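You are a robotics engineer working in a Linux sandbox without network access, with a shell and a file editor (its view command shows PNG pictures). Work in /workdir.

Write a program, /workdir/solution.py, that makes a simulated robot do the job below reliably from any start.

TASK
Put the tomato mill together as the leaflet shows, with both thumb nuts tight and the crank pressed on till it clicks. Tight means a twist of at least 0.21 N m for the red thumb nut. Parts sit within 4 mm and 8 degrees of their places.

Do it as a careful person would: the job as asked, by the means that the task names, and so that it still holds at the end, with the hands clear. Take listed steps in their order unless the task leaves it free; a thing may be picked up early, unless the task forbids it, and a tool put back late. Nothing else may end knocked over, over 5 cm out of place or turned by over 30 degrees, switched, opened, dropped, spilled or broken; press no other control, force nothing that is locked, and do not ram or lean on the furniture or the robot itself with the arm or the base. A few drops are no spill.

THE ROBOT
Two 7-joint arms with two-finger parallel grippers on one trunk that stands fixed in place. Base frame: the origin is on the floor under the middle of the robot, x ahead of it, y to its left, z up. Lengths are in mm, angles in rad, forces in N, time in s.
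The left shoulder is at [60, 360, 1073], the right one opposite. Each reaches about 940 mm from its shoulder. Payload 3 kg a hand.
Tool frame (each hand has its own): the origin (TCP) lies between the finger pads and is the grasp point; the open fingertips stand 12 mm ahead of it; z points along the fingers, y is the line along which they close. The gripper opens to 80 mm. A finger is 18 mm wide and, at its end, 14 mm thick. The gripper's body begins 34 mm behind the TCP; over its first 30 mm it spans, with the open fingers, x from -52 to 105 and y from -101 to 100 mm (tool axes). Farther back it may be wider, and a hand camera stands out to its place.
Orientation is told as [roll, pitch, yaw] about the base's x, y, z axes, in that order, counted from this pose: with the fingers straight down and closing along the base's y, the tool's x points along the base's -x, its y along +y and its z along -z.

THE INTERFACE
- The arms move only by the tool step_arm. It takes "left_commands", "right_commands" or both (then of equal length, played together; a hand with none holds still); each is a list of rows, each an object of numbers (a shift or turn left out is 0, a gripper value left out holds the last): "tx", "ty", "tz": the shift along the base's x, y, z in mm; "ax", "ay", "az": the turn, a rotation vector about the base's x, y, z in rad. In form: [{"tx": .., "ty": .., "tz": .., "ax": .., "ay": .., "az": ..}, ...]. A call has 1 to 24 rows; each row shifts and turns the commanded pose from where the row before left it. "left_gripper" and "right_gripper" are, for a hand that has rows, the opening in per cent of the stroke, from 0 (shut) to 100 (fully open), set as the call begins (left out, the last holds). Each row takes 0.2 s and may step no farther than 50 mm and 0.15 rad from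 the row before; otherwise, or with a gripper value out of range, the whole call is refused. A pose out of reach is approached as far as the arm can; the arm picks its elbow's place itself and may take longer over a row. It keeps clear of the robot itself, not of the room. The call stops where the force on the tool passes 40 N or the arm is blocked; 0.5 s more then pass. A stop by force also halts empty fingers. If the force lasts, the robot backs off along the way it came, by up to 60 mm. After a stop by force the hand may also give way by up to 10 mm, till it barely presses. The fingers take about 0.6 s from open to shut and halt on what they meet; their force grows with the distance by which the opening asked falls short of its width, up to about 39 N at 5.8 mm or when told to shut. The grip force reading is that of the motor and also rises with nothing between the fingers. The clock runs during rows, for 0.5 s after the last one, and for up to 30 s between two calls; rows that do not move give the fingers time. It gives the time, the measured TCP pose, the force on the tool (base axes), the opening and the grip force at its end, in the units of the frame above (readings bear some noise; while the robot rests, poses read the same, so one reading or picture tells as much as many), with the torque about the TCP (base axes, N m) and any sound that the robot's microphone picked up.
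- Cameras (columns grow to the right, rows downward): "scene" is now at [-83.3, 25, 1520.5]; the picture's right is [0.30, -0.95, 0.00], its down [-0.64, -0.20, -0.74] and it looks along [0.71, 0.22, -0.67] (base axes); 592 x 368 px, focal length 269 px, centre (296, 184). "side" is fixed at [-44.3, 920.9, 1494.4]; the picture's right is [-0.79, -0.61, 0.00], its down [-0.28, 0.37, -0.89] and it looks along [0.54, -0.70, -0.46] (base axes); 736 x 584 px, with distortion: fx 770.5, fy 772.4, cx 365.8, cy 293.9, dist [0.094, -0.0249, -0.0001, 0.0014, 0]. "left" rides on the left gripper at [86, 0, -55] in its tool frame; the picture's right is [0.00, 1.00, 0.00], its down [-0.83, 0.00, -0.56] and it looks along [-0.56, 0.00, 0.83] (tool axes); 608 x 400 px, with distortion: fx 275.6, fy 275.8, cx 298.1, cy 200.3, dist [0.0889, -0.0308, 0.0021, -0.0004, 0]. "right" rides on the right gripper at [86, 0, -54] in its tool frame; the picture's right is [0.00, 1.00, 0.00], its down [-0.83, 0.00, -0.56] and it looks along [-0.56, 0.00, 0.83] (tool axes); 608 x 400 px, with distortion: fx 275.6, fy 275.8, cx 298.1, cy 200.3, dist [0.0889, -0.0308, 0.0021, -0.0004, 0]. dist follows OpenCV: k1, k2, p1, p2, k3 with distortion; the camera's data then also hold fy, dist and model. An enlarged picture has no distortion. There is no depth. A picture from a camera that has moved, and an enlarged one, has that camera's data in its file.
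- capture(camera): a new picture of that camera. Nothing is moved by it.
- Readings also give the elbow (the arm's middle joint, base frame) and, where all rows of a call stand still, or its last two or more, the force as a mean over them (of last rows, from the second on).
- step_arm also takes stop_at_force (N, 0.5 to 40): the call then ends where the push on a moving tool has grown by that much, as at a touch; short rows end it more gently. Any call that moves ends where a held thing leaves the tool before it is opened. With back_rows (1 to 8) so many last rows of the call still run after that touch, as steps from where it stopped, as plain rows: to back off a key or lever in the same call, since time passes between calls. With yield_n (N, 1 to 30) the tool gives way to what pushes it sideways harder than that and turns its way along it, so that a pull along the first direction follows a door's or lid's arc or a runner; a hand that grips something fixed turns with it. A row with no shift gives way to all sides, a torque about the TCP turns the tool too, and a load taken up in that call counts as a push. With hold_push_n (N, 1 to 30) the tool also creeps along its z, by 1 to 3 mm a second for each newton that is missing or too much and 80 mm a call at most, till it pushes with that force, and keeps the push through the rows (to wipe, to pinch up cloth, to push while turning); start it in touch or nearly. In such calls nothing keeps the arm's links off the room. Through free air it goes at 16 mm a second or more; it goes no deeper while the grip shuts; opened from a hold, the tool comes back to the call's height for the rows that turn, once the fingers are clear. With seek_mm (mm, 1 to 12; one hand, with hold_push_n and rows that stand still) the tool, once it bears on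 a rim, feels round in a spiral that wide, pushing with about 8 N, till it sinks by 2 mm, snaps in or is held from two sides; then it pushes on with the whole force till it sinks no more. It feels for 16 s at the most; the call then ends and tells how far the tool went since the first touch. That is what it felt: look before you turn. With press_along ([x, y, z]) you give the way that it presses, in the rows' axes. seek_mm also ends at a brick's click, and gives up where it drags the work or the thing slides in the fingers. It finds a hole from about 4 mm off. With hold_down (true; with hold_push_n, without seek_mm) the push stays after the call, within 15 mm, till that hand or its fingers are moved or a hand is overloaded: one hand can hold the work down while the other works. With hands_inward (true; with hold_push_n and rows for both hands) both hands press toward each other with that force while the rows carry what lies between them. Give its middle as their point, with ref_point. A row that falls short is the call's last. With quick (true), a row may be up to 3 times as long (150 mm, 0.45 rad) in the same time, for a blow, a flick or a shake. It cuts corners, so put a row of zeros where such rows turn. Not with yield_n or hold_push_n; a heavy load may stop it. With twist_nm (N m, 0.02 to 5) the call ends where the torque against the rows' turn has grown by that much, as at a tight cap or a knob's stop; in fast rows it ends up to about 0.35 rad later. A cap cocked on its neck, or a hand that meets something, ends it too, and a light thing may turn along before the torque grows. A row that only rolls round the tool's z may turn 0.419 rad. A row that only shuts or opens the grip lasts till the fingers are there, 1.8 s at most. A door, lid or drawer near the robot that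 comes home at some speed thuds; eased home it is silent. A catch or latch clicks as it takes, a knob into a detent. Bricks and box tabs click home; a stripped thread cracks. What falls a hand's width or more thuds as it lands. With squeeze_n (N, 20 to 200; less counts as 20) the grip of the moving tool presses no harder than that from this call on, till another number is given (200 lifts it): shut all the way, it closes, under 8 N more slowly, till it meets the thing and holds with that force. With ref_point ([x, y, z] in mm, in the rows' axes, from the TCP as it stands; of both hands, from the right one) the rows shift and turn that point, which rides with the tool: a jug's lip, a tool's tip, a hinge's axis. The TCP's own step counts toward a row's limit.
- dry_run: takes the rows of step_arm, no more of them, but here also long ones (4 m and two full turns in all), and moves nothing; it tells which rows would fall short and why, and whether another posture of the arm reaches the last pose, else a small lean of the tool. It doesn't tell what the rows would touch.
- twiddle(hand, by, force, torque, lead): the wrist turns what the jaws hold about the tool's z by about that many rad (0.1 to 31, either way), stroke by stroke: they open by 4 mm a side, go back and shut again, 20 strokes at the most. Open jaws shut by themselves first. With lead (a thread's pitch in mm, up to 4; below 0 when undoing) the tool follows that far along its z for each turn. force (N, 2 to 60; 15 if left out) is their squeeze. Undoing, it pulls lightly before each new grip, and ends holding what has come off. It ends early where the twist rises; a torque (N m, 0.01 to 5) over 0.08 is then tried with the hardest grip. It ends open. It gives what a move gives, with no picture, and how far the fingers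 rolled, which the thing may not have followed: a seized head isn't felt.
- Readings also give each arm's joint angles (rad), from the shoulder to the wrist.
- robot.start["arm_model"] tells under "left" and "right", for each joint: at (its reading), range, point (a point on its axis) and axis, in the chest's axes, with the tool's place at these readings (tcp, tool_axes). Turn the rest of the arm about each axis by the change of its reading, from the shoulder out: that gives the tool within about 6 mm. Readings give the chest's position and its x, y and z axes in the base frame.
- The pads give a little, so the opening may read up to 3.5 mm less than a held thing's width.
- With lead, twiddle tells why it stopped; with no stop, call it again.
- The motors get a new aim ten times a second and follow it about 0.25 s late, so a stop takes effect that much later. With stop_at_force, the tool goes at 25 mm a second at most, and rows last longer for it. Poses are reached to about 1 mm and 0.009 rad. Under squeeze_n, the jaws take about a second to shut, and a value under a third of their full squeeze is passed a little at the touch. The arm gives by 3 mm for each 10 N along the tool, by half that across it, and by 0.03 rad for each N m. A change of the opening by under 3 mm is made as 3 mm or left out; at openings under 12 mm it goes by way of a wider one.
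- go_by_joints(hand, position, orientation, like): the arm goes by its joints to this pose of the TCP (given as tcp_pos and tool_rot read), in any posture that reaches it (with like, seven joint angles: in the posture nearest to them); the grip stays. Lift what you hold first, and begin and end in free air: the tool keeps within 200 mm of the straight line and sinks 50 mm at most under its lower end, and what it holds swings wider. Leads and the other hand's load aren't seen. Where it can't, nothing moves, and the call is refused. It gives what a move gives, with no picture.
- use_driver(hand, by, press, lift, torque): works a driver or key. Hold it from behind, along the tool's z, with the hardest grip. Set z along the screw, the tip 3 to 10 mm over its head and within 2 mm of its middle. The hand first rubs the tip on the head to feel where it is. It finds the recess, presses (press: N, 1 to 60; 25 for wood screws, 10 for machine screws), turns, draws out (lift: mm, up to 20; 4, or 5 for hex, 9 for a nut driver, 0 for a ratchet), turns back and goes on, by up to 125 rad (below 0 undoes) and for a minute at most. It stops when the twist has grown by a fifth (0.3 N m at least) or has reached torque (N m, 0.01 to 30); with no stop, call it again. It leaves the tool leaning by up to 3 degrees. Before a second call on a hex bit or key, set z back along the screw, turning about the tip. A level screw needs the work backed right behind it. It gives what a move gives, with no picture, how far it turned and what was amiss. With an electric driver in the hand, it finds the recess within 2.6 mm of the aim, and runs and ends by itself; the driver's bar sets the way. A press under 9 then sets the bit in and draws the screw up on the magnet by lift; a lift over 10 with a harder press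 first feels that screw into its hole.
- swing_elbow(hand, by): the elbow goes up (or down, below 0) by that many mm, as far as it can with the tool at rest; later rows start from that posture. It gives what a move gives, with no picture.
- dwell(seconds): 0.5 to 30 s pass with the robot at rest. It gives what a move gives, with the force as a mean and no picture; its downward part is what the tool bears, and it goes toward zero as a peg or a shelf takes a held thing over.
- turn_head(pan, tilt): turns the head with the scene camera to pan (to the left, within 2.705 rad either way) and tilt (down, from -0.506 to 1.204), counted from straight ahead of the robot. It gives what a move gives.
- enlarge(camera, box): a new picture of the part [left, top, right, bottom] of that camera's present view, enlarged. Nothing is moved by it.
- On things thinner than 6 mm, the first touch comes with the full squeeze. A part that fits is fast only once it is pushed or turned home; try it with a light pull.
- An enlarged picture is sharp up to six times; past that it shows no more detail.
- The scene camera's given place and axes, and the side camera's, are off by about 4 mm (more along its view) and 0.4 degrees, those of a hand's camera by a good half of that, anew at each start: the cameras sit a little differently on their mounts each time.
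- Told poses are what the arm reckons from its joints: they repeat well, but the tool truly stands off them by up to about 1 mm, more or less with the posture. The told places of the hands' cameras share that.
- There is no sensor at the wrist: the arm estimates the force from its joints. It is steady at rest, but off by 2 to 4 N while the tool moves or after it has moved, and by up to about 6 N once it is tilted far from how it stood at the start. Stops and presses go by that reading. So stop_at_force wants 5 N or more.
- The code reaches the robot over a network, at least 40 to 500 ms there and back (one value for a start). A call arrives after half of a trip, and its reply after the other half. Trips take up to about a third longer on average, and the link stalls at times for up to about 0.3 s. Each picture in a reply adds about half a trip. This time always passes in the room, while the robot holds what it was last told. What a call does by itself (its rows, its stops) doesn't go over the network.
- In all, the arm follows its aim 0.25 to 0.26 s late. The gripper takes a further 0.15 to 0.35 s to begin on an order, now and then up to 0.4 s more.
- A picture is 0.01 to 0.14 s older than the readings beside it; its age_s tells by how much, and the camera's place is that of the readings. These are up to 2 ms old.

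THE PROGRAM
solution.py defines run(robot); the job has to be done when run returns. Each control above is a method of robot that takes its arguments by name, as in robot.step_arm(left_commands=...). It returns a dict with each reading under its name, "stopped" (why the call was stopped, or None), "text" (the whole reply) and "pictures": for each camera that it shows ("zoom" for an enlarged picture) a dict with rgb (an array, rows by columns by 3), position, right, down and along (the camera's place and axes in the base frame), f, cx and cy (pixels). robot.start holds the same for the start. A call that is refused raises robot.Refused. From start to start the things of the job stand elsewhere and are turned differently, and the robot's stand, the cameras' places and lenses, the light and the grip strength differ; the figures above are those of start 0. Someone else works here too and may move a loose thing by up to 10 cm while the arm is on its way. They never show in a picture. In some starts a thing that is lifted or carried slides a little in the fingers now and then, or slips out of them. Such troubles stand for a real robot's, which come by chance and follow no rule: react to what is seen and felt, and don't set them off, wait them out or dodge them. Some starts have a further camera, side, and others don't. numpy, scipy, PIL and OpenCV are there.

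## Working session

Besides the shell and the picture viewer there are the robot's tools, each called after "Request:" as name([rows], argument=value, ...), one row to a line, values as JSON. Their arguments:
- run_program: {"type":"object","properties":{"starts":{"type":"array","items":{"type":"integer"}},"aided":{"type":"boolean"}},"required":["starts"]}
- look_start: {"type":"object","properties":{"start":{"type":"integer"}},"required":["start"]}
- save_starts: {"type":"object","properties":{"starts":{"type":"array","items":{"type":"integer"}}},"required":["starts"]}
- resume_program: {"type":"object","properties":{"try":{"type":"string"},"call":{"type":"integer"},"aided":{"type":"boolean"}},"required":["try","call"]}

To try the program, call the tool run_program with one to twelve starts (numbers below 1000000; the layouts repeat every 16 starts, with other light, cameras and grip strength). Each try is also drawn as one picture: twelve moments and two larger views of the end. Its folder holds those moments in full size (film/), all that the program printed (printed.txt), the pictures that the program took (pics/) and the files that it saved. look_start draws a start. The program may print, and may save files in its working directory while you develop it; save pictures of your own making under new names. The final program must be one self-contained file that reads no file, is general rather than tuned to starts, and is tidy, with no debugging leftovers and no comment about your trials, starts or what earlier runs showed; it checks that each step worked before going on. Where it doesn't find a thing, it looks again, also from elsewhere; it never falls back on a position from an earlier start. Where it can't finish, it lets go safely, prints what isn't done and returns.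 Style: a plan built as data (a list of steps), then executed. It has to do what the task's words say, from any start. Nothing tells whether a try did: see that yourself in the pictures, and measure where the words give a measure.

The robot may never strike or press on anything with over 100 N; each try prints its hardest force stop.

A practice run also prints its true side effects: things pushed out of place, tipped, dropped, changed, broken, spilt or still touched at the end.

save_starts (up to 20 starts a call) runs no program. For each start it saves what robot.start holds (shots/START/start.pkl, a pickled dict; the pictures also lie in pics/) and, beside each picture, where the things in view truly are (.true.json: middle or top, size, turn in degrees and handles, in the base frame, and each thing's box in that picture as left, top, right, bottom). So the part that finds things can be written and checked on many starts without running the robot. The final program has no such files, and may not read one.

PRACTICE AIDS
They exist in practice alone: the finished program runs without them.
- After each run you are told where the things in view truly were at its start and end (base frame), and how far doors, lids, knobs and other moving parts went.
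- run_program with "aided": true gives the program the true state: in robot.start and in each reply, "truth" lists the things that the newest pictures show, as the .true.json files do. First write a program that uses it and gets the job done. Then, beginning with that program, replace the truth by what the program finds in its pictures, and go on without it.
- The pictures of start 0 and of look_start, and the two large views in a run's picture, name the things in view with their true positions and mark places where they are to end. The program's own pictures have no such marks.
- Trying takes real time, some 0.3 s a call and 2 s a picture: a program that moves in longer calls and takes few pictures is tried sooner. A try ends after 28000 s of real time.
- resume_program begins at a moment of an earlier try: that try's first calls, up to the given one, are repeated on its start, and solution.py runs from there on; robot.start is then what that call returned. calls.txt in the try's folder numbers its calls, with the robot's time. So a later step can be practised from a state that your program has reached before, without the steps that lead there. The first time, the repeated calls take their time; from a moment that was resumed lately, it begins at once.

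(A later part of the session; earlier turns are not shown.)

```bash
cd /workdir && wc -l src/*.py && cat build.sh
```

```text
   70 src/a_head.py
   89 src/b_mesh.py
  122 src/c_parts.py
  360 src/d_vision.py
  218 src/e_arm.py
  128 src/f_space.py
  219 src/g_bench.py
  186 src/h_grips.py
  346 src/i_job.py
 1738 total
#!/bin/bash
# ./build.sh [extra dev file]
cd /workdir; cat src/*.py $1 > solution.py; python3 -m py_compile solution.py; date
```

```bash
cd /workdir && cat src/g_bench.py
```

```text
# ---------------------------------------------------------------- finding things

PARTS = ('bar', 'disc', 'crank', 'first nut', 'second nut', 'rotor', 'spring', 'bush')
BULKY = ('leaflet', 'bowl', 'bar')
VANTAGES = ((0.0, 0.45, 560), (0.6, 0.45, 430), (-0.6, 0.45, 430), (0.0, 0.15, 430))  # side, slant, distance


class Bench:
    """Where everything is, and the looking that finds it out."""

    def __init__(self, robot):
        self.robot = robot
        self.arms = [Arm(robot, 'left'), Arm(robot, 'right')]
        self.poses, self.fitted, self.overview = {}, [], None
        self.witness = None  # the arm that last saw the bowl; the two arms' reckonings differ a little

    def space(self, *without):
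        return Space({name: T for name, T in self.poses.items() if name not in without})

    def solids(self, *without):
        """The known things as (mesh, pose), to be allowed for in pictures."""
        return [(FIXTURES if name == 'board' else MESHES[kind_of(name)], T)
                for name, T in self.poses.items() if name not in without]

    def place(self, name, T):
        """Note a thing's pose; the fitted parts go with the bowl."""
        if name == 'bowl':
            for part in self.fitted:
                self.poses[part] = T @ inverse(self.poses['bowl']) @ self.poses[part]
        self.poses[name] = T

    def on_mill(self, name):
        middle = apply(inverse(self.poses['bowl']) @ self.poses[name], MESHES[kind_of(name)].middle)
        return np.linalg.norm(flat(middle)) < 140 and middle[2] > SEAT

    def move(self, arm, goal):
        """Bring a hand to the goal: up, then across by the joints, planned anew from the posture that it has there."""
        space, stopped = self.space(), None
        up, across, down, joints = space.route(arm, goal)
        for _ in range(3):
            if len(up) > 1 and not stopped:
                stopped = arm.follow(up)
                up, across, down, joints = space.route(arm, goal)
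        if len(up) == 1 and joints is not None and not stopped:
            with suppress(self.robot.Refused):
                stopped, up, across = arm.swing_to(down[0], joints), [], []
        stopped = stopped or arm.follow(up + across + down + [goal])
        arm.check_load()
        if stopped or not arm.is_at(goal, 4.0):
            raise Setback(f'the {arm.name} hand did not get there ({stopped})')

    def park(self, arm):
        if not arm.is_at(arm.rest, 20):
            self.move(arm, arm.rest)

    def travel(self, arm, goal):
        """Bring a hand to the goal, with the other one out of its way."""
        self.park(self.other(arm))
        self.move(arm, goal)

    def other(self, arm):
        return self.arms[arm is self.arms[0]]

    def nearer_arm(self, point):
        return min(self.arms, key=lambda arm: np.linalg.norm(point - arm.shoulder))

    def viewpoints(self, arm, name, point, distance):
        """Two free poses that show a point from directions about square to each other, or none."""
        space, boxes, options = self.space(), hand_boxes(STROKE), []
        across = self.poses[name][:3, 1] if name == 'bar' else np.zeros(3)
        others = [cloud for mesh, T in self.solids(name, *self.fitted) for cloud in [apply(T, mesh.cloud) - point]]
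        others = np.concatenate(others)
        others = others[others[:, 2] > 12]
        for side in np.arange(-4, 5) * 0.4:
            for slant, stretch in ((0.5, 1.0), (0.5, 1.35), (0.25, 1.35), (0.4, 1.9)):
                T = arm.viewpoint(point, arm.azimuth(point) + side, slant, distance * stretch)
                sight = unit(apply(T, arm.mount[:3, 3]) - point)
                blocked = np.linalg.norm(np.cross(others, sight), axis=1).min(initial=99) < 10
                effort = space.effort(arm, [T], boxes, 15.0)
                if effort is not None:
                    options.append((side, effort + stretch + 2 * blocked + 0.1 * abs(side), T, sight @ across))
                    if not blocked:
                        break
        pairs = [(a[1] + b[1] + abs(abs(a[0] - b[0]) - 1.6) - 2 * min(abs(a[3] - b[3]), 0.5), a[2], b[2])
                 for a, b in itertools.combinations(options, 2) if a[0] != b[0]]
        best = min(pairs, key=lambda pair: pair[0])[1:] if pairs else []
        return sorted(best, key=lambda T: angle_between(T[:3, 0], arm.tool[:3, 0]))

    def close_views(self, arm, name, point, radius):
        views = []
        for T in self.viewpoints(arm, name, point, 150 + 1.2 * radius):
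            self.travel(arm, T)
            if arm.gap < STROKE - 5:
                arm.jaws(STROKE)
            views.append(arm.zoom(point, radius))
            views[-1].hidden_by = views[-1].hand + self.solids(name)
        return views

    def inspect(self, name, arm=None, least=SURE, trust=0.1):
        """Look closely where a thing is thought to be; tells whether it is there, and notes its pose."""
        kind, guess = kind_of(name), self.poses[name]
        point, radius = apply(guess, MESHES[kind].middle), min(MESHES[kind].radius, 118) + 14
        first = self.witness if self.witness and self.on_mill(name) else self.nearer_arm(point)
        for viewer in [arm] if arm else [first, self.other(first)]:
            views = self.close_views(viewer, name, point, radius)
            if views:
                break
        T, sure = identify(kind, guess, views, trust) if views else (guess, 0.0)
        socket = apply(self.poses['board'], np.add(SOCKET, 7 * Z))
        if sure < least or kind != 'rotor' and np.linalg.norm(apply(T, MESHES[kind].middle) - socket) < 8:
            return False
        self.place(name, T)
        if name == 'bowl':
            self.witness = viewer
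        return True

    def take_overview(self, side, slant, distance):
        """Views of the whole work top from above: (spots, view) for small things, and wide views."""
        board, tiles, wide = self.poses['board'], [], []
        for arm in self.arms:
            centre = apply(board, (-230 * arm.side, 20, 0))
            for stretch in (1.0, 0.85, 1.2):
                T = arm.viewpoint(centre, side - 0.15 * arm.side, slant, distance * stretch)
                if self.space().effort(arm, [T], hand_boxes(STROKE), 15.0) is not None:
                    break
            else:
                continue
            self.move(arm, T) if distance > 500 else self.travel(arm, T)
            wide.append(arm.zoom(centre, 1000))
            for x, y in itertools.product((60, 240, 420), (-110, 80, 270)):
                spot = apply(board, (-x * arm.side, y, -3))
                tiles.append((grid(spot, 105, 3.0), arm.zoom(spot, 150)))
        return tiles, wide

    def candidates(self, name):
        """Poses at which the overview seems to show a thing, likeliest first."""
        kind = kind_of(name)
        core, (tiles, wide) = ROUND_CORES.get(kind, MESHES[kind]), self.overview
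        if kind in BULKY:
            offsets = itertools.product((-330, 0, 330), (350,) if kind == 'leaflet' else (50,))
            spots = [apply(self.poses['board'], (x, y, -14 * (kind == 'leaflet'))) for x, y in offsets]
            tiles = [(grid(spot, (250, 170), 5.0), view) for spot in spots for view in wide]
        hits, slack = [], 4.0 if kind in BULKY else 2.2
        for spots, view in tiles:
            view.hidden_by = view.masked = view.hand + self.solids(name)
            best = distinct(scan(core, WAYS_OF_LYING[kind], spots, [view], slack)[:150], core, 25, 2)
            hits += [(score, T, view) for score, T in best]
        checked = []
        for score, T, view in sorted(hits, key=lambda hit: -hit[0])[:10]:
            T, sure = fit(core, T, [view], (slack, slack, 1.0), (min(0.1, 3 / core.radius),) * 3, count=250)
            checked.append((score + sure * paint_agrees(core, T, [view]), T))
        return [T for _, T in distinct(sorted(checked, key=lambda hit: -hit[0]), core, 25, 3)]

    def search(self, name, also=()):
        """Look for a thing all over the work top, from one vantage after another and ever less strictly.

        also gives poses off the work top that are worth one strict look."""
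        for k, vantage in enumerate(VANTAGES):
            if k or self.overview is None:
                self.overview = self.take_overview(*vantage)
            for T in [*self.candidates(name), *(() if k else also)]:
                self.place(name, T)
                if name == 'leaflet' or self.inspect(name, least=SURE + 0.05 * (len(VANTAGES) - 1 - k), trust=0.0):
                    return
                if name != 'bowl':
                    del self.poses[name]
        raise Setback(f'the {name} is nowhere to be seen')

    def locate(self, name, arm=None, also=()):
        """Make sure of a thing's pose, with that arm's camera if one is given."""
        if name in self.poses and self.inspect(name, arm):
            return
        self.overview = None
        self.search(name, also)
        if arm and not self.inspect(name, arm):
            raise Setback(f'the {arm.name} hand cannot see the {name}')

    def find_board(self):
        for rise, pitch in ((140, -0.05), (200, -0.25), (90, 0.1)):
            for arm in self.arms:
                over = pose(arm.shoulder + (310, -140 * arm.side, rise), heading(-0.15 * arm.side, pitch))
                arm.follow([shifted(arm.aim, Z * max(0.0, over[2, 3] - arm.aim[2, 3] - 80)), over])
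                arm.jaws(STROKE)
                arm.sight_fingers()
            views = [arm.zoom(apply(arm.tool, 400 * Z), 1000) for arm in self.arms]
            spots = grid(np.array([600, 0, BOARD_TOP - BOARD_THICKNESS]), (350, 250), 8.0)
            hits = distinct(scan(MESHES['board'], WAYS_OF_LYING['board'], spots, views, 7.0), MESHES['board'], 20, 4)
            tries = [fit(MESHES['board'], T, views, (6, 6, 1), (0.001, 0.001, 0.015), count=900) for _, T in hits]
            T, sure = max(tries, key=lambda t: t[1])
            if sure > SURE:
                return self.place('board', T)
        raise Setback('the board is nowhere to be seen')

    def calibrate(self, arm):
        """Settle how a hand's camera sits, from steep and slanting views of the bowl."""
        point, views, finger_views = apply(self.poses['bowl'], 110 * Z), [], []
        for side, slant in ((-1.1, 0.55), (-1.1, 0.1), (0.0, 0.6), (1.1, 0.1), (1.1, 0.55)):
            T = arm.viewpoint(point, arm.azimuth(point) + side, slant, 300)
            if self.space().effort(arm, [T], hand_boxes(STROKE), 15.0) is not None:
                self.travel(arm, T)
                views.append(arm.zoom(point, 130))
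                finger_views = finger_views or arm.sight_fingers()
        if len(views) > 2 and finger_views:
            arm.mount = fit_camera(arm.mount, self.poses['bowl'], views, finger_views)[0]

    def survey(self):
        """Find everything once, so that the hands can keep clear of it; a missing part is sought again in its turn."""
        self.find_board()
        with suppress(Setback):
            self.search('leaflet')
        self.search('bowl')
        for arm in self.arms:
            with suppress(Setback):
                self.calibrate(arm)
        for name in PARTS:
            with suppress(Setback):
                self.search(name)
```

```bash
cd /workdir && cat src/h_grips.py src/f_space.py
```

```text
# ---------------------------------------------------------------- ways to take a part and to put it down

STEEPEST = math.radians(52)
STANDOFF, SNUG = 45.0, 1.2  # how far back the hand starts its way in, and the least gap round it


@dataclass
class Hold:
    """An upright stretch of a part that the pads can take, and the heights for the TCP on it, best first."""
    width: float
    span: tuple
    heights: tuple
    x: float = 0.0
    round: bool = True  # else the jaws can close only along the part's y


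HOLDS = {
    'disc': [Hold(22.0, (3.2, 17), (21.5,))],
    'rotor': [Hold(8.0, (31, 98), (80, 65, 50))],
    'spring': [Hold(17.0, (0, 34), (37, 28, 17))],
    'bar': [Hold(25.6, (0, 7), (9,), x, False) for x in (0, -35, 35)],
    'bush': [Hold(24.0, (5.5, 14.5), (18.5, 10, 1))],
    'nut': [Hold(29.6, (4, 17), (15.5, 10.5, 3))],
    'crank': [Hold(21.8, (0, 19), (14,), 0, False), Hold(25.0, (26, 42), (34,), 63)],
}
ROLLERS = ('spring', 'bush', 'nut')


@dataclass
class Move:
    """One carry: the arm, where it takes its load with the jaws that far open, and where it leaves it."""
    cost: float
    arm: Arm
    load: Load
    pick: np.ndarray
    opening: float
    leave: np.ndarray = None
    fits: bool = False


def askew(load):
    """The angle between a load's upright and the line of the fingers."""
    return angle_between(load.pose[:3, 2], -Z)


def tool_poses(kind, T):
    """The ways to put the pads on a part at pose T: (cost, tool pose, hold), likeliest first."""
    axis, found = T[:3, 2], []
    level = unit(np.cross(Z if abs(axis[2]) < 0.998 else X, axis))
    for order, hold in enumerate(HOLDS[kind]):
        first, count = (level, 24) if hold.round else (T[:3, 1], 2)
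        for spin, lean in itertools.product(np.arange(count) * 2 * math.pi / count, np.radians(range(-180, 180, 5))):
            closing = turn(axis * spin) @ first
            fingers = turn(closing * lean) @ -axis
            if angle_between(fingers, -Z) < STEEPEST:
                R = np.c_[np.cross(closing, fingers), closing, fingers]
                cost = 2 * abs(lean) + 0.7 * angle_between(fingers, -Z) + abs(closing[2]) + order
                found += [(cost + 0.4 * rank, pose(apply(T, (hold.x, 0, height)), R), hold)
                          for rank, height in enumerate(hold.heights)]
    return sorted(found, key=lambda way: way[0])


def roomy_grip(space, T, own, tool, hold):
    """The tool's pose, raised as far as it must be, and the opening with which the hand gets round a part, or None."""
    line = apply(T, [(hold.x, 0, z) for z in np.arange(*hold.span, 0.5)])
    for rise in (0, 2, 4, 6, 9):
        raised = shifted(tool, rise * Z)
        x, _, z = apply(inverse(raised), line).T
        if ((np.abs(x) < 8) & (z > -6) & (z < 11)).sum() > 8:
            for spare in (16, 8):
                if space.hand_room(raised, hand_boxes(hold.width + spare), own) >= SNUG:
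                    return 0.1 * rise + (16 - spare) / 16, raised, hold.width + spare
    return None


def best_move(space, arms, name, T, wanted, ending, failed):
    """The cheapest carry that starts with a wanted grip on a part at pose T and has an ending, or None."""
    own, endings, moves = apply(T, MESHES[kind_of(name)].cloud), {}, []
    for floor, first, hold in tool_poses(kind_of(name), T):
        if len(moves) > 40 or any(move.cost < floor for move in moves):
            break
        grip = wanted(Load(name, inverse(first) @ T, hold)) and roomy_grip(space, T, own, first, hold)
        if not grip:
            continue
        price, tool, opening = grip
        load, boxes = Load(name, inverse(tool) @ T, hold, tool[2, :3]), hand_boxes(opening)
        way = [tool @ pose(-back * Z) for back in (0, 12, 25, STANDOFF)]
        for arm in arms:
            tried = any(arm is old.arm and np.allclose(tool, old.pick, atol=(0.4, 0.4, 0.4, 6)) for old in failed)
            effort = None if arm.posture(tool) is None else space.effort(arm, way, boxes, SNUG, own)
            if effort is None:
                continue
            spin = load.pose[:3, 0] * (name in ('rotor', 'bar', 'crank'))
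            key = arm.name, *np.r_[load.pose[:3, 2:].flat, spin, load.up].round(1)
            if key not in endings:
                endings[key] = ending(arm, load)
            if endings[key]:
                cost, leave = endings[key]
                moves.append(Move(floor + price + effort + 1.5 * tried + cost, arm, load, tool, opening, leave))
    return min(moves, key=lambda move: move.cost, default=None)


def fitting(space, arm, load, step, seat):
    """The easiest pose in which the tool can leave its load on the seat: (cost, pose), or None."""
    boxes, options = hand_boxes(load.hold.width + 9), []
    count = 2 if kind_of(load.name) == 'bar' else 24
    for k, R in enumerate(spins(np.eye(3), count)):
        seated = seat @ pose(R=R) @ inverse(load.pose)
        over = shifted(seated, Z * (CLEAR - step.seat[2]))
        if arm.posture(over) is None:
            continue
        for fall in np.arange(0, step.fall + 1, 2):
            tool = shifted(seated, fall * Z)
            if space.hand_room(tool, boxes) >= SNUG:
                effort = space.effort(arm, [tool, shifted(tool, 15 * Z), over], boxes, SNUG)
                if effort is not None:
                    options.append((effort + 0.05 * fall + step.facing * (k > 0), tool))
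                break
    return min(options, key=lambda option: option[0], default=None)


def free_spots(space, board, radius, giver, taker):
    """Clear places on the board where one arm may leave a part for an arm to take: (cost, spot), best first."""
    near = (giver.shoulder + taker.shoulder) / 2 * (1, 0.7, 1) + 420 * X
    spots = apply(board, grid(np.zeros(3), (BOARD_X - 40 - radius, max(BOARD_Y - 45 - radius, 0)), 30.0))
    room = np.array([np.linalg.norm(flat(space.things[::4] - spot), axis=1).min() for spot in spots]) - radius
    reach = np.max([np.linalg.norm(flat(spots - arm.shoulder), axis=1) for arm in (giver, taker)], 0)
    costs = np.linalg.norm(flat(spots - near), axis=1) / 200 + (110 - room).clip(0) / 40 + (reach - 650).clip(0) / 50
    kept = []
    for k in np.argsort(costs):
        if room[k] > 15 and reach[k] < 770 and all(np.linalg.norm(spots[k] - other) > 80 for _, other in kept):
            kept.append((costs[k], spots[k]))
    return kept


def setting_down(space, arm, load, ups, spots):
    """The best pose in which the tool can leave its load on one of the spots: (cost, pose), or None.

    ups are the directions in the tool's frame that may then point up, best first."""
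    mesh, boxes = MESHES[kind_of(load.name)], hand_boxes(load.hold.width + 12)
    for rank, up in enumerate(ups):
        lowest = (apply(load.pose, mesh.verts) @ up).min()
        fall = max(0.3, lowest - (box_corners(boxes) @ up).min() + SNUG + 0.2)
        if fall > 3.0 + 0.5 * rank or angle_between(up, -Z) > STEEPEST:
            continue
        for price, spot in spots[:6]:
            options = []
            for R in spins(swing(DOWN @ up, Z) @ DOWN, 12):
                tool = pose(spot - flat(R @ apply(load.pose, mesh.middle)) + (fall - lowest) * Z, R)
                effort = space.effort(arm, [tool, shifted(tool, 30 * Z), tool @ pose(-STANDOFF * Z)], boxes, SNUG)
                if effort is not None:
                    options.append((0.4 * rank + 0.3 * fall + price + effort, tool))
            if options:
                return min(options, key=lambda option: option[0])
    return None


def choose_move(bench, step, failed):
    """The next carry for a part: to its seat if a grip allows that, else to where and how it can be taken better."""
    name, kind = step.name, kind_of(step.name)
    T, space, seat = bench.poses[name], bench.space(name), bench.poses['bowl'] @ pose(step.seat)
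    if not bench.on_mill(name):
        move = best_move(space, bench.arms, name, T,
                         lambda load: askew(load) < step.askew + 0.01 and (load.hold.x == 0 or kind == 'bar'),
                         lambda arm, load: fitting(space, arm, load, step, seat), failed)
        if move:
            return replace(move, fits=True)
    hold = HOLDS[kind][0]
    square = Load(name, inverse(pose(hold.heights[0] * Z, DOWN)), hold)
    able = [arm for arm in bench.arms if fitting(space, arm, square, step, seat)] or [bench.nearer_arm(seat[:3, 3])]
    spots = {arm: free_spots(space, bench.poses['board'], MESHES[kind].radius, arm, arm if arm in able else able[0])
             for arm in bench.arms}
    upright = np.radians(range(0, 41 if kind == 'rotor' else 16, 5))
    for leans in [upright] + [upright + math.pi / 2] * int(kind in ROLLERS and T[2, 2] < -0.3) + [None]:
        def ending(arm, load):
            axis = load.pose[:3, 2]
            ups = [load.up] if leans is None else [turn(unit(np.cross(axis, -Z)) * lean) @ axis for lean in leans]
            return setting_down(space, arm, load, ups, spots[arm])

        move = best_move(space, bench.arms, name, T,
                         lambda load: leans is None or askew(load) < leans[-1] + STEEPEST, ending, failed)
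        if move:
            return move
    raise Setback(f'no hand can get at the {name}')


# ---------------------------------------------------------------- free space

WALL, SILL, SILL_FROM = 570.0, 60.0, 235.0  # in the board's frame: the wall past its right end, with a window sill


def kind_of(name):
    return name.split()[-1]


def hand_boxes(gap, load=None):
    """The gripper, with a margin round its body, and what it holds, as boxes (low, high) in the tool's frame."""
    boxes = [((-22, -104, -64), (22, 104, -31)), ((-35, -104, -110), (35, 104, -58)),
             ((-56, -22, -110), (0, 22, -40)), ((68, -20, -90), (112, 20, -43)),
             ((0, -12, -110), (80, 12, -62)), ((-52, -52, -270), (52, 52, -105))]
    finger = ((9, 0, 14.3, -6, 9.4), (6.3, 0, 14.3, -6, 12), (10, 8, 20.5, -14, -6), (11, 12, 26, -34, -14))
    for (half, inner, outer, top, bottom), side in itertools.product(finger, (-1, 1)):
        ys = sorted((side * (gap / 2 + inner), side * (gap / 2 + outer)))
        boxes.append(((-half, ys[0], top), (half, ys[1], bottom)))
    if load:
        points = apply(load.pose, MESHES[kind_of(load.name)].verts)
        boxes.append((points.min(0), points.max(0)))
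    return np.array(boxes, float)


def box_corners(boxes):
    ends = np.array(list(itertools.product((0, 1), repeat=3)))
    return np.where(ends[:, None], boxes[:, 1], boxes[:, 0]).reshape(-1, 3)


BOARD_RIM = np.array([(x, y, 0) for x in np.arange(-BOARD_X, BOARD_X, 3) for y in (-BOARD_Y, BOARD_Y)]
                     + [(x, y, 0) for x in (-BOARD_X, BOARD_X) for y in np.arange(-BOARD_Y, BOARD_Y, 3)])


class Space:
    """The room that the board, the counter, the wall and the given things leave."""

    def __init__(self, poses):
        clouds = [apply(T, MESHES[kind_of(name)].cloud) for name, T in poses.items() if name != 'board']
        self.things = np.concatenate(clouds + [apply(poses['board'], FIXTURES.cloud)])
        self.points = np.r_[self.things, apply(poses['board'], BOARD_RIM)].astype(np.float32)
        self.to_board = inverse(poses['board'])

    def headroom(self, points, radius=0.0):
        """How far the nearest of these balls is from the board, the counter or the wall."""
        x, y, z = apply(self.to_board, points).T
        off_board = (np.abs(x) > BOARD_X + radius) | (np.abs(y) > BOARD_Y + radius)
        by_sill = np.abs(z - SILL_FROM - 35) < 35 + radius
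        return float((np.minimum(z + BOARD_THICKNESS * off_board, WALL - SILL * by_sill - x) - radius).min())

    def hand_room(self, T, boxes, also=np.zeros((0, 3))):
        """The least gap round a hand at T, up to 30 mm; also gives further points to keep off."""
        corners = box_corners(boxes)
        room = min(30.0, self.headroom(apply(T, corners)))
        if room < 0:
            return room
        local = apply(inverse(T), np.r_[self.points, also])
        local = local[np.all((local > corners.min(0) - room) & (local < corners.max(0) + room), 1)]
        for low, high in boxes:
            outside = np.maximum(np.maximum(low - local, local - high), 0)
            room = min(room, math.sqrt(np.einsum('ij,ij->i', outside, outside).min(initial=900.0)))
        return room

    def arm_room(self, arm, joints):
        """The least gap round the elbow, the forearm and the wrist."""
        points = arm.forward(joints)[1]
        balls = np.array([points[3], (points[3] + points[4]) / 2, points[4]])
        nearest = min(np.linalg.norm(self.points - ball, axis=1).min() for ball in balls)
        return min(self.headroom(balls, 85.0), nearest - 85.0)

    def effort(self, arm, poses, boxes, least, also=np.zeros((0, 3))):
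        """What it costs to put the hand at these poses, or None if it is out of reach or has under least mm."""
        room = 30.0
        if np.linalg.norm(flat(poses[0][:3, 3] - arm.rest[:3, 3] * (1, -1, 1))) < 270:
            return None
        for T in poses:
            room = min(room, self.hand_room(T, boxes, also))
            if room < least:
                return None
        strain = 0.0
        for T in poses[:1] + poses[1:][-1:]:
            joints = arm.posture(T)
            if joints is None or self.arm_room(arm, joints) < 0:
                return None
            strain = max(strain, arm.strain(joints))
        across = max(0.0, -arm.side * poses[0][1, 3])
        return strain + across / 250 + 0.25 * max(0.0, least + 2.0 - room)

    def line_is_free(self, T, shift, boxes, least):
        shares = np.linspace(0, 1, int(np.linalg.norm(shift) // 15) + 2)[1:]
        return all(self.hand_room(shifted(T, share * shift), boxes) >= least for share in shares)

    def way_out(self, arm, T, boxes, level, least):
        """A way from pose T up to that level, stepping aside first if it must: its corners and the last posture."""
        if T[2, 3] > level - 4:
            return [T], arm.joints if T is arm.aim else arm.posture(T)
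        least = min(least, self.hand_room(T, boxes) - 0.7)
        directions = [-T[:3, 2]] + [R @ X for R in spins(np.eye(3), 8)]
        for aside in [np.zeros(3)] + [d * far for far in (30, 70) for d in directions]:
            out = shifted(T, aside)
            rise = Z * max(0.0, level - out[2, 3])
            if self.line_is_free(T, aside, boxes, least) and self.line_is_free(out, rise, boxes, least):
                joints = arm.posture(shifted(out, rise))
                if joints is not None:
                    return [out, shifted(out, rise)], joints
        return None, None

    def route(self, arm, goal):
        """A way to the goal through free air: poses on the way up, across and down.

        Also gives the posture to swing into, if the way across is long and has room for a move by the joints."""
        boxes = hand_boxes(arm.gap, arm.load)
        levels = BOARD_TOP + CLEAR + boxes[:, 1, 2].max() + np.array([25, 75, 135, 0, -60])
        near = np.linalg.norm(goal[:3, 3] - arm.aim[:3, 3]) < 150
        ends = min(self.hand_room(T, boxes) for T in (arm.aim, goal)) - 1
        for least, level in itertools.product((15.0, 6.0, 1.5), [0.0] * int(near) + list(levels)):
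            (up, first), (down, last) = (self.way_out(arm, T, boxes, level, least) for T in (arm.aim, goal))
            if first is None or last is None:
                continue
            count = math.ceil(max(np.linalg.norm((up[-1] - down[-1])[:3, 3]) / 20, np.abs(last - first).max() / 0.09))
            postures = np.linspace(first, last, count + 1)[1:-1]
            across = [arm.forward(q)[0] for q in postures]
            room = min((self.hand_room(T, boxes) for T in across), default=30.0)
            if room >= (least if level else max(min(least, ends), 1.0)) \
                    and all(self.arm_room(arm, q) > -15 for q in postures):
                return up, across, down[::-1], last if count > 3 and room > 12 else None
        raise Setback(f'the {arm.name} hand has no free way')
```

```bash
cd /workdir && cat src/i_job.py
```

```text
# ---------------------------------------------------------------- fastening

THREAD, PITCH, TIGHT = 6.0, 1.0, 0.3  # how far a nut runs down its stud, how far a turn, and the twist to aim at
CATCH = 1.5  # how far the crank sinks as it clicks


def screw_down(arm):
    """Run the nut between the jaws down its stud; tells whether it has proved tight."""
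    rolled = 0.0
    for _ in range(7):
        reply = arm.twiddle(by=20.0, lead=PITCH, torque=TIGHT)
        rolled += reply['fingers rolled']
        if reply['stopped'] and arm.proof_twist(TIGHT) > TIGHT - 0.05:
            return True
        if rolled > (THREAD + 3) / PITCH * 2 * math.pi:
            break
    return False


def press_on(arm):
    """Press the crank between the jaws down its shaft; tells whether it was heard to click."""
    for push in (26.0, 30.0, 30.0):
        arm.play([{}] * 10, hold_push_n=push)
        if arm.reply.get('heard') in ('snap', 'click'):
            return True
    return False


# ---------------------------------------------------------------- handling

ATTEMPTS = 14
HOPS = [radius * R @ X for radius, count in ((0.0, 1), (1.2, 5), (2.3, 8)) for R in spins(np.eye(3), count)]


@dataclass
class Mark:
    """A feature of the mill that a part goes onto: whose it is, its shape, and its top in that thing's frame."""
    owner: str
    mesh: Mesh
    top: tuple


def sighted_top(mark, T, views):
    """Where the lines of sight to a mark meet, with its owner near pose T; the last view counts most."""
    top, weights, pull, count = apply(T, mark.top), 0.05 * np.eye(3), np.zeros(3), 0
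    for view in views:
        seen, sure = fit(mark.mesh, T, [view], (1.5,) * 3, (0.003,) * 3, about=mark.top)
        if sure > SURE:
            ray = unit(top - view.eye)
            weight = (np.eye(3) - np.outer(ray, ray)) * (2 if view is views[-1] else 1)
            weights, pull, count = weights + weight, pull + weight @ (apply(seen, mark.top) - top), count + 1
    if 2 * count < max(len(views), 1):
        raise Setback(f'the {mark.owner} is not where it was')
    return top + np.linalg.solve(weights, pull)


def clamped(load):
    """The load as flat pads leave it: in the middle between them, and square to them."""
    T, hold = load.pose, load.hold
    side = unit(Y - T[:3, 2] * T[1, 2]) if hold.round else T[:3, 1] * np.sign(T[1, 1])
    middle = apply(T, (hold.x, 0, np.clip(inverse(T)[2, 3], *hold.span)))
    return replace(load, pose=nudged(T, np.r_[-middle[1] * Y, rotvec(swing(side, Y))], middle))


class Job(Bench):
    """The handling of the parts."""

    def __init__(self, robot):
        super().__init__(robot)
        self.fast, self.failed = set(), []

    def sight_marks(self, arm, marks, facing):
        """The tops of the marks for this arm, seen from just above the first with the hand facing three ways."""
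        space, boxes, views = self.space(), hand_boxes(STROKE), [[] for _ in marks]
        tops = [apply(self.poses[mark.owner], mark.top) for mark in marks]
        yaw = math.atan2(-facing[1, 0], -facing[0, 0])
        for sides in ((1.5, 0.8, 2.3), (-1.5, -0.8, -2.3), (0.0, 0.4, -0.4)):
            poses = (pose(tops[0] + rise * Z, heading(yaw + side)) for rise in (32, 55, 80) for side in sides)
            over = next((T for T in poses if space.effort(arm, [T], boxes, 14.0) is not None), None)
            if over is None:
                continue
            self.travel(arm, over)
            for mark, top, seen in zip(marks, tops, views):
                if arm.sees(top):
                    view = arm.zoom(top - 8 * Z, 20)
                    view.hidden_by = view.hand + self.solids(mark.owner)
                    seen += [view] * (len(view.outline(mark.mesh, self.poses[mark.owner], 100)[0]) > 25)
        return [sighted_top(mark, self.poses[mark.owner], seen) for mark, seen in zip(marks, views)]

    def confirm(self, arm, name, within):
        """Check with one view that a thing has stayed where it was; gives the shift that the view suggests."""
        mesh, T = MESHES[kind_of(name)], self.poses[name]
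        view = arm.zoom(apply(T, mesh.middle), mesh.radius + 10)
        view.hidden_by = view.hand + self.solids(name)
        seen, sure = fit(mesh, T, [view], (1.5, 1.5, 0.3), (0.3 / mesh.radius,) * 3)
        shift = apply(seen, mesh.middle) - apply(T, mesh.middle)
        if sure < SURE or np.linalg.norm(shift) > within:
            raise Setback(f'the {name} is not where it was')
        return shift

    def grip(self, move):
        """Close the pads on a part where it lies."""
        arm, name = move.arm, move.load.name
        arm.jaws(move.opening)
        self.travel(arm, move.pick @ pose(-STANDOFF * Z))
        shift = self.confirm(arm, name, 4.0)
        goal, T = shifted(move.pick, shift), shifted(self.poses[name], shift)
        if not arm.follow([goal @ pose(-22 * Z)], 5.0, stop_at_force=TOUCH):
            arm.home_in(goal @ pose(-22 * Z))
            arm.advance(22 * goal[:3, 2], 3.0)
        if arm.is_at(goal, 4.0):
            arm.jaws(0)
            arm.load = clamped(replace(move.load, pose=inverse(arm.tool) @ T))
        if not arm.holds():
            arm.load = None
            arm.jaws(move.opening)
            arm.follow([goal @ pose(-STANDOFF * Z)], 12.0)
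            raise Setback(f'the fingers did not get the {name}')
        del self.poses[name]
        self.overview = None

    def take(self, move):
        """Grip a part and lift it: straight up, or the way the hand came if there is no room above."""
        self.grip(move)
        arm = move.arm
        free = self.space().line_is_free(arm.aim, 30 * Z, hand_boxes(arm.gap), SNUG / 2)
        arm.follow([shifted(arm.aim, 30 * (Z if free else -arm.aim[:3, 2]))], 8.0)
        arm.check_load()

    def sight_load(self, arm):
        """Find how the load sits between the pads."""
        load = arm.load
        mesh, pinch = MESHES[kind_of(load.name)], inverse(load.pose)[:3, 3]
        view = arm.zoom(apply(arm.tool @ load.pose, mesh.middle), min(mesh.radius, 70) + 8)
        view.hidden_by = view.hand[:1]
        (T, sure), (slid, surer) = (fit(mesh, view.tool @ load.pose, [view], (slip, 0.3, slip),
                                        (0.01, swivel, 0.01), view.tool, pinch)
                                    for slip, swivel in ((0.8, 0.015), (5.0, 0.125)))
        if max(sure, surer) < SURE:
            raise Setback(f'the {load.name} does not sit well in the hand')
        load.pose = inverse(view.tool) @ (slid if surer > sure + 0.05 else T)

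    def release(self, arm):
        """Count the load among the things that lie still."""
        if arm.load:
            self.poses[arm.load.name], arm.load = arm.tool @ arm.load.pose, None

    def let_go(self, arm):
        """Open the jaws and draw the hand back."""
        self.release(arm)
        arm.jaws(arm.gap + 11)
        arm.follow([arm.aim @ pose(-STANDOFF * Z)], 12.0)

    def set_down(self, arm, leave):
        self.travel(arm, shifted(leave, 30 * Z))
        arm.advance(leave[:3, 3] - arm.tool[:3, 3], 2.5)
        arm.check_load()
        self.let_go(arm)

    def mount(self, step, move):
        """Take a part, bring it over its place and lower it on."""
        arm, bowl = move.arm, self.poses['bowl']
        tops = self.sight_marks(arm, step.marks, move.leave) if step.marks else [apply(bowl, STUD_TOP * Z)]
        up, along = bowl[:3, 2], None
        if len(tops) == 3:
            tops, along = [tops[0], (tops[1] + tops[2]) / 2], unit(tops[2] - tops[1])
        planned = inverse(bowl) @ move.leave @ move.load.pose
        seat = tops[-1] + up * (planned[2, 3] + step.sink - apply(inverse(bowl), tops[-1])[2])
        self.take(move)
        self.travel(arm, shifted(move.leave, up * (CLEAR - planned[2, 3])))
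        self.sight_load(arm)
        if askew(arm.load) > step.askew + 0.08:
            raise Setback(f'the {step.name} has turned in the hand')
        self.confirm(arm, 'bowl', 4.0)
        held = arm.tool @ arm.load.pose
        R = swing(held[:3, 2], up) @ held[:3, :3]
        if along is not None:
            along = along - up * (along @ up)
            R = swing(R[:, 0], along * np.sign(R[:, 0] @ along)) @ R
        for top in tops:
            self.enter(arm, pose(top, R), top is not tops[0])
        self.lower(arm, pose(seat, R))

    def enter(self, arm, T, threaded):
        """Bring the load to just above pose T: across and then down, or, if it is lined up on the shaft, down first."""
        tool, up = T @ pose(2.5 * Z) @ inverse(arm.load.pose), T[:3, 2]
        if threaded:
            self.lower(arm, arm.tool @ arm.load.pose @ pose(Z * (up @ (tool - arm.tool)[:3, 3])))
        stopped = arm.follow([shifted(tool, up * (up @ (arm.aim - tool)[:3, 3])), tool], 4.0, stop_at_force=TOUCH)
        arm.check_load()
        if stopped:
            raise Setback(f'the {arm.load.name} caught on its way down')
        arm.home_in(tool, arm.load.pose[:3, 3])

    def lower(self, arm, T):
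        """Lower the load to pose T; while it bears on a rim, lift it and try again a little to one side."""
        def short():
            return up @ (arm.tool @ arm.load.pose - T)[:3, 3]

        up, start = T[:3, 2], arm.aim
        for hop in HOPS:
            if hop.any():
                lifted = shifted(arm.aim, 2.5 * up)
                arm.follow([lifted, shifted(start, hop + up * (up @ (lifted - start)[:3, 3]))], 2.5)
            arm.advance(-max(short(), 0.0) * up, 2.0)
            arm.check_load()
            if short() < 2.5:
                return
        raise Setback(f'the {arm.load.name} does not go down')

    def finish(self, step, arm):
        """Fasten the load, if the step asks for that, and leave it."""
        self.release(arm)
        if step.fasten and step.fasten(arm):
            self.fast.add(step.name)
        self.let_go(arm)
        if step.fasten:
            self.locate('bowl', arm)

    def offset(self, step):
        """A part's pose as seen from its seat."""
        return inverse(self.poses['bowl'] @ pose(step.seat)) @ self.poses[step.name]

    def seated(self, step, above=0.0):
        """Whether a part is on its seat, or straight over it by no more than above."""
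        off = self.offset(step)
        across = abs(off[1, 0]) if step.name == 'bar' else 0.0
        return (np.linalg.norm(off[:2, 3]) < 7.0 and -3.0 < off[2, 3] < 3.0 + above
                and angle_between(off[:3, 2], Z) < 0.11 and across < 0.03)

    def fasten_again(self, step):
        """Take hold of a part that is already on its stud or shaft, and go on with it there."""
        move = best_move(self.space(step.name), self.arms, step.name, self.poses[step.name],
                         lambda load: askew(load) < 0.01 and load.hold.x == 0, lambda arm, load: (0.0, None), [])
        if move is None:
            raise Setback(f'no hand can get at the {step.name}')
        self.grip(move)
        self.finish(step, move.arm)

    def attempt(self, step):
        """Look at a part, and tick it off if it is home; else make the next move with it."""
        self.locate(step.name, also=[self.poses['bowl'] @ pose(step.seat)])
        if not self.on_mill(step.name):
            self.fast.discard(step.name)
        if step.name in self.fast and not self.seated(step):
            self.locate('bowl', self.other(self.witness))
            raise Setback(f'the {step.name} is fast but does not look seated')
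        if self.seated(step) and (step.name in self.fast or not step.fasten):
            self.fitted.append(step.name)
        elif step.fasten and self.seated(step, step.sink):
            self.fasten_again(step)
        else:
            move = choose_move(self, step, self.failed)
            self.failed.append(move)
            if move.fits:
                self.locate('bowl', move.arm)
                self.mount(step, move)
                self.finish(step, move.arm)
            else:
                self.take(move)
                self.set_down(move.arm, move.leave)

    def put_aside(self, arm):
        """Set a hand's load down on a clear spot."""
        space, load = self.space(), arm.load
        spots = free_spots(space, self.poses['board'], MESHES[kind_of(load.name)].radius, arm, arm)
        found = setting_down(space, arm, load, [load.pose[:3, 2], load.up], spots)
        if found is None:
            raise Setback(f'there is no clear spot for the {load.name}')
        self.set_down(arm, found[1])

    def free_hands(self):
        """Put down what is still held: on a clear spot, or failing that on whatever is under it."""
        for arm in self.arms:
            for _ in range(3):
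                with suppress(Setback):
                    if arm.load:
                        self.put_aside(arm)
            if arm.load:
                arm.advance(Z * (BOARD_TOP - BOARD_THICKNESS - arm.tool[2, 3]), 4.0)
                self.let_go(arm)

    def carry_out(self, plan):
        """Work through the plan; gives the steps that are left undone."""
        for step in plan:
            self.failed = []
            for _ in range(ATTEMPTS):
                try:
                    self.attempt(step)
                except (Setback, self.robot.Refused) as setback:
                    print(f'{step.name}: {setback}')
                    self.free_hands()
                    with suppress(Setback):
                        self.locate('bowl')
                if step.name in self.fitted:
                    break
            else:
                break
        return [step for step in plan if step.name not in self.fitted]


# ---------------------------------------------------------------- the plan

@dataclass
class Step:
    """One part to fit: its seat in the bowl's frame, and the marks that it goes over in turn."""
    name: str
    seat: tuple
    marks: list
    fasten: object = None  # what makes it fast
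    sink: float = 0.0  # how far it goes down as it is made fast
    askew: float = 0.0  # how far the fingers may lean from the part's upright
    fall: float = 0.0  # how far above its seat it may be let go, where the hand has no room lower down
    facing: float = 0.0  # what it is worth to have it point the way the leaflet draws it


HUB = Mark('disc', Mesh(lathe([(11, 3.2), (11, 17.1), (10.1, 18), (5.5, 18), (4.6, 17.1), (4.6, 0)], hollow=True)),
           (0, 0, 18))
SHAFT = Mark('rotor', Mesh(rotor_core()[2]), (0, 0, ROTOR_LENGTH))
BAR_HOLE = Mark('bar', Mesh(bar_solids()[2]), (0, 0, 5))
STUDS = [Mark('bowl', Mesh(stud(side)), (side * STUD_X, 0, STUD_TOP)) for side in (-1, 1)]

PLAN = [
    Step('disc', (0, 0, SEAT), [], fall=26),
    Step('rotor', (0, 0, ROTOR_FOOT), [HUB], askew=0.96, facing=1.0),
    Step('spring', (0, 0, ROTOR_FOOT + 33), [SHAFT], askew=0.52, fall=8),
    Step('bar', (0, 0, EAR), [SHAFT, *STUDS]),
    Step('bush', (0, 0, EAR), [SHAFT, BAR_HOLE], askew=0.35),
    Step('first nut', (-STUD_X, 0, BAR_TOP), STUDS[:1], screw_down, THREAD),
    Step('second nut', (STUD_X, 0, BAR_TOP), STUDS[1:], screw_down, THREAD),
    Step('crank', (0, 0, ROTOR_FOOT + ROTOR_LENGTH - 15), [SHAFT], press_on, CATCH, facing=2.0),
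]


def run(robot):
    job, undone = Job(robot), PLAN
    try:
        job.survey()
        undone = job.carry_out(PLAN)
    except (Setback, robot.Refused) as setback:
        print(setback)
    if 'board' in job.poses:
        for arm in job.arms:
            with suppress(Setback, robot.Refused):
                job.park(arm)
    print('Not fitted: ' + ', '.join(step.name for step in undone) if undone else 'The mill is put together.')
```

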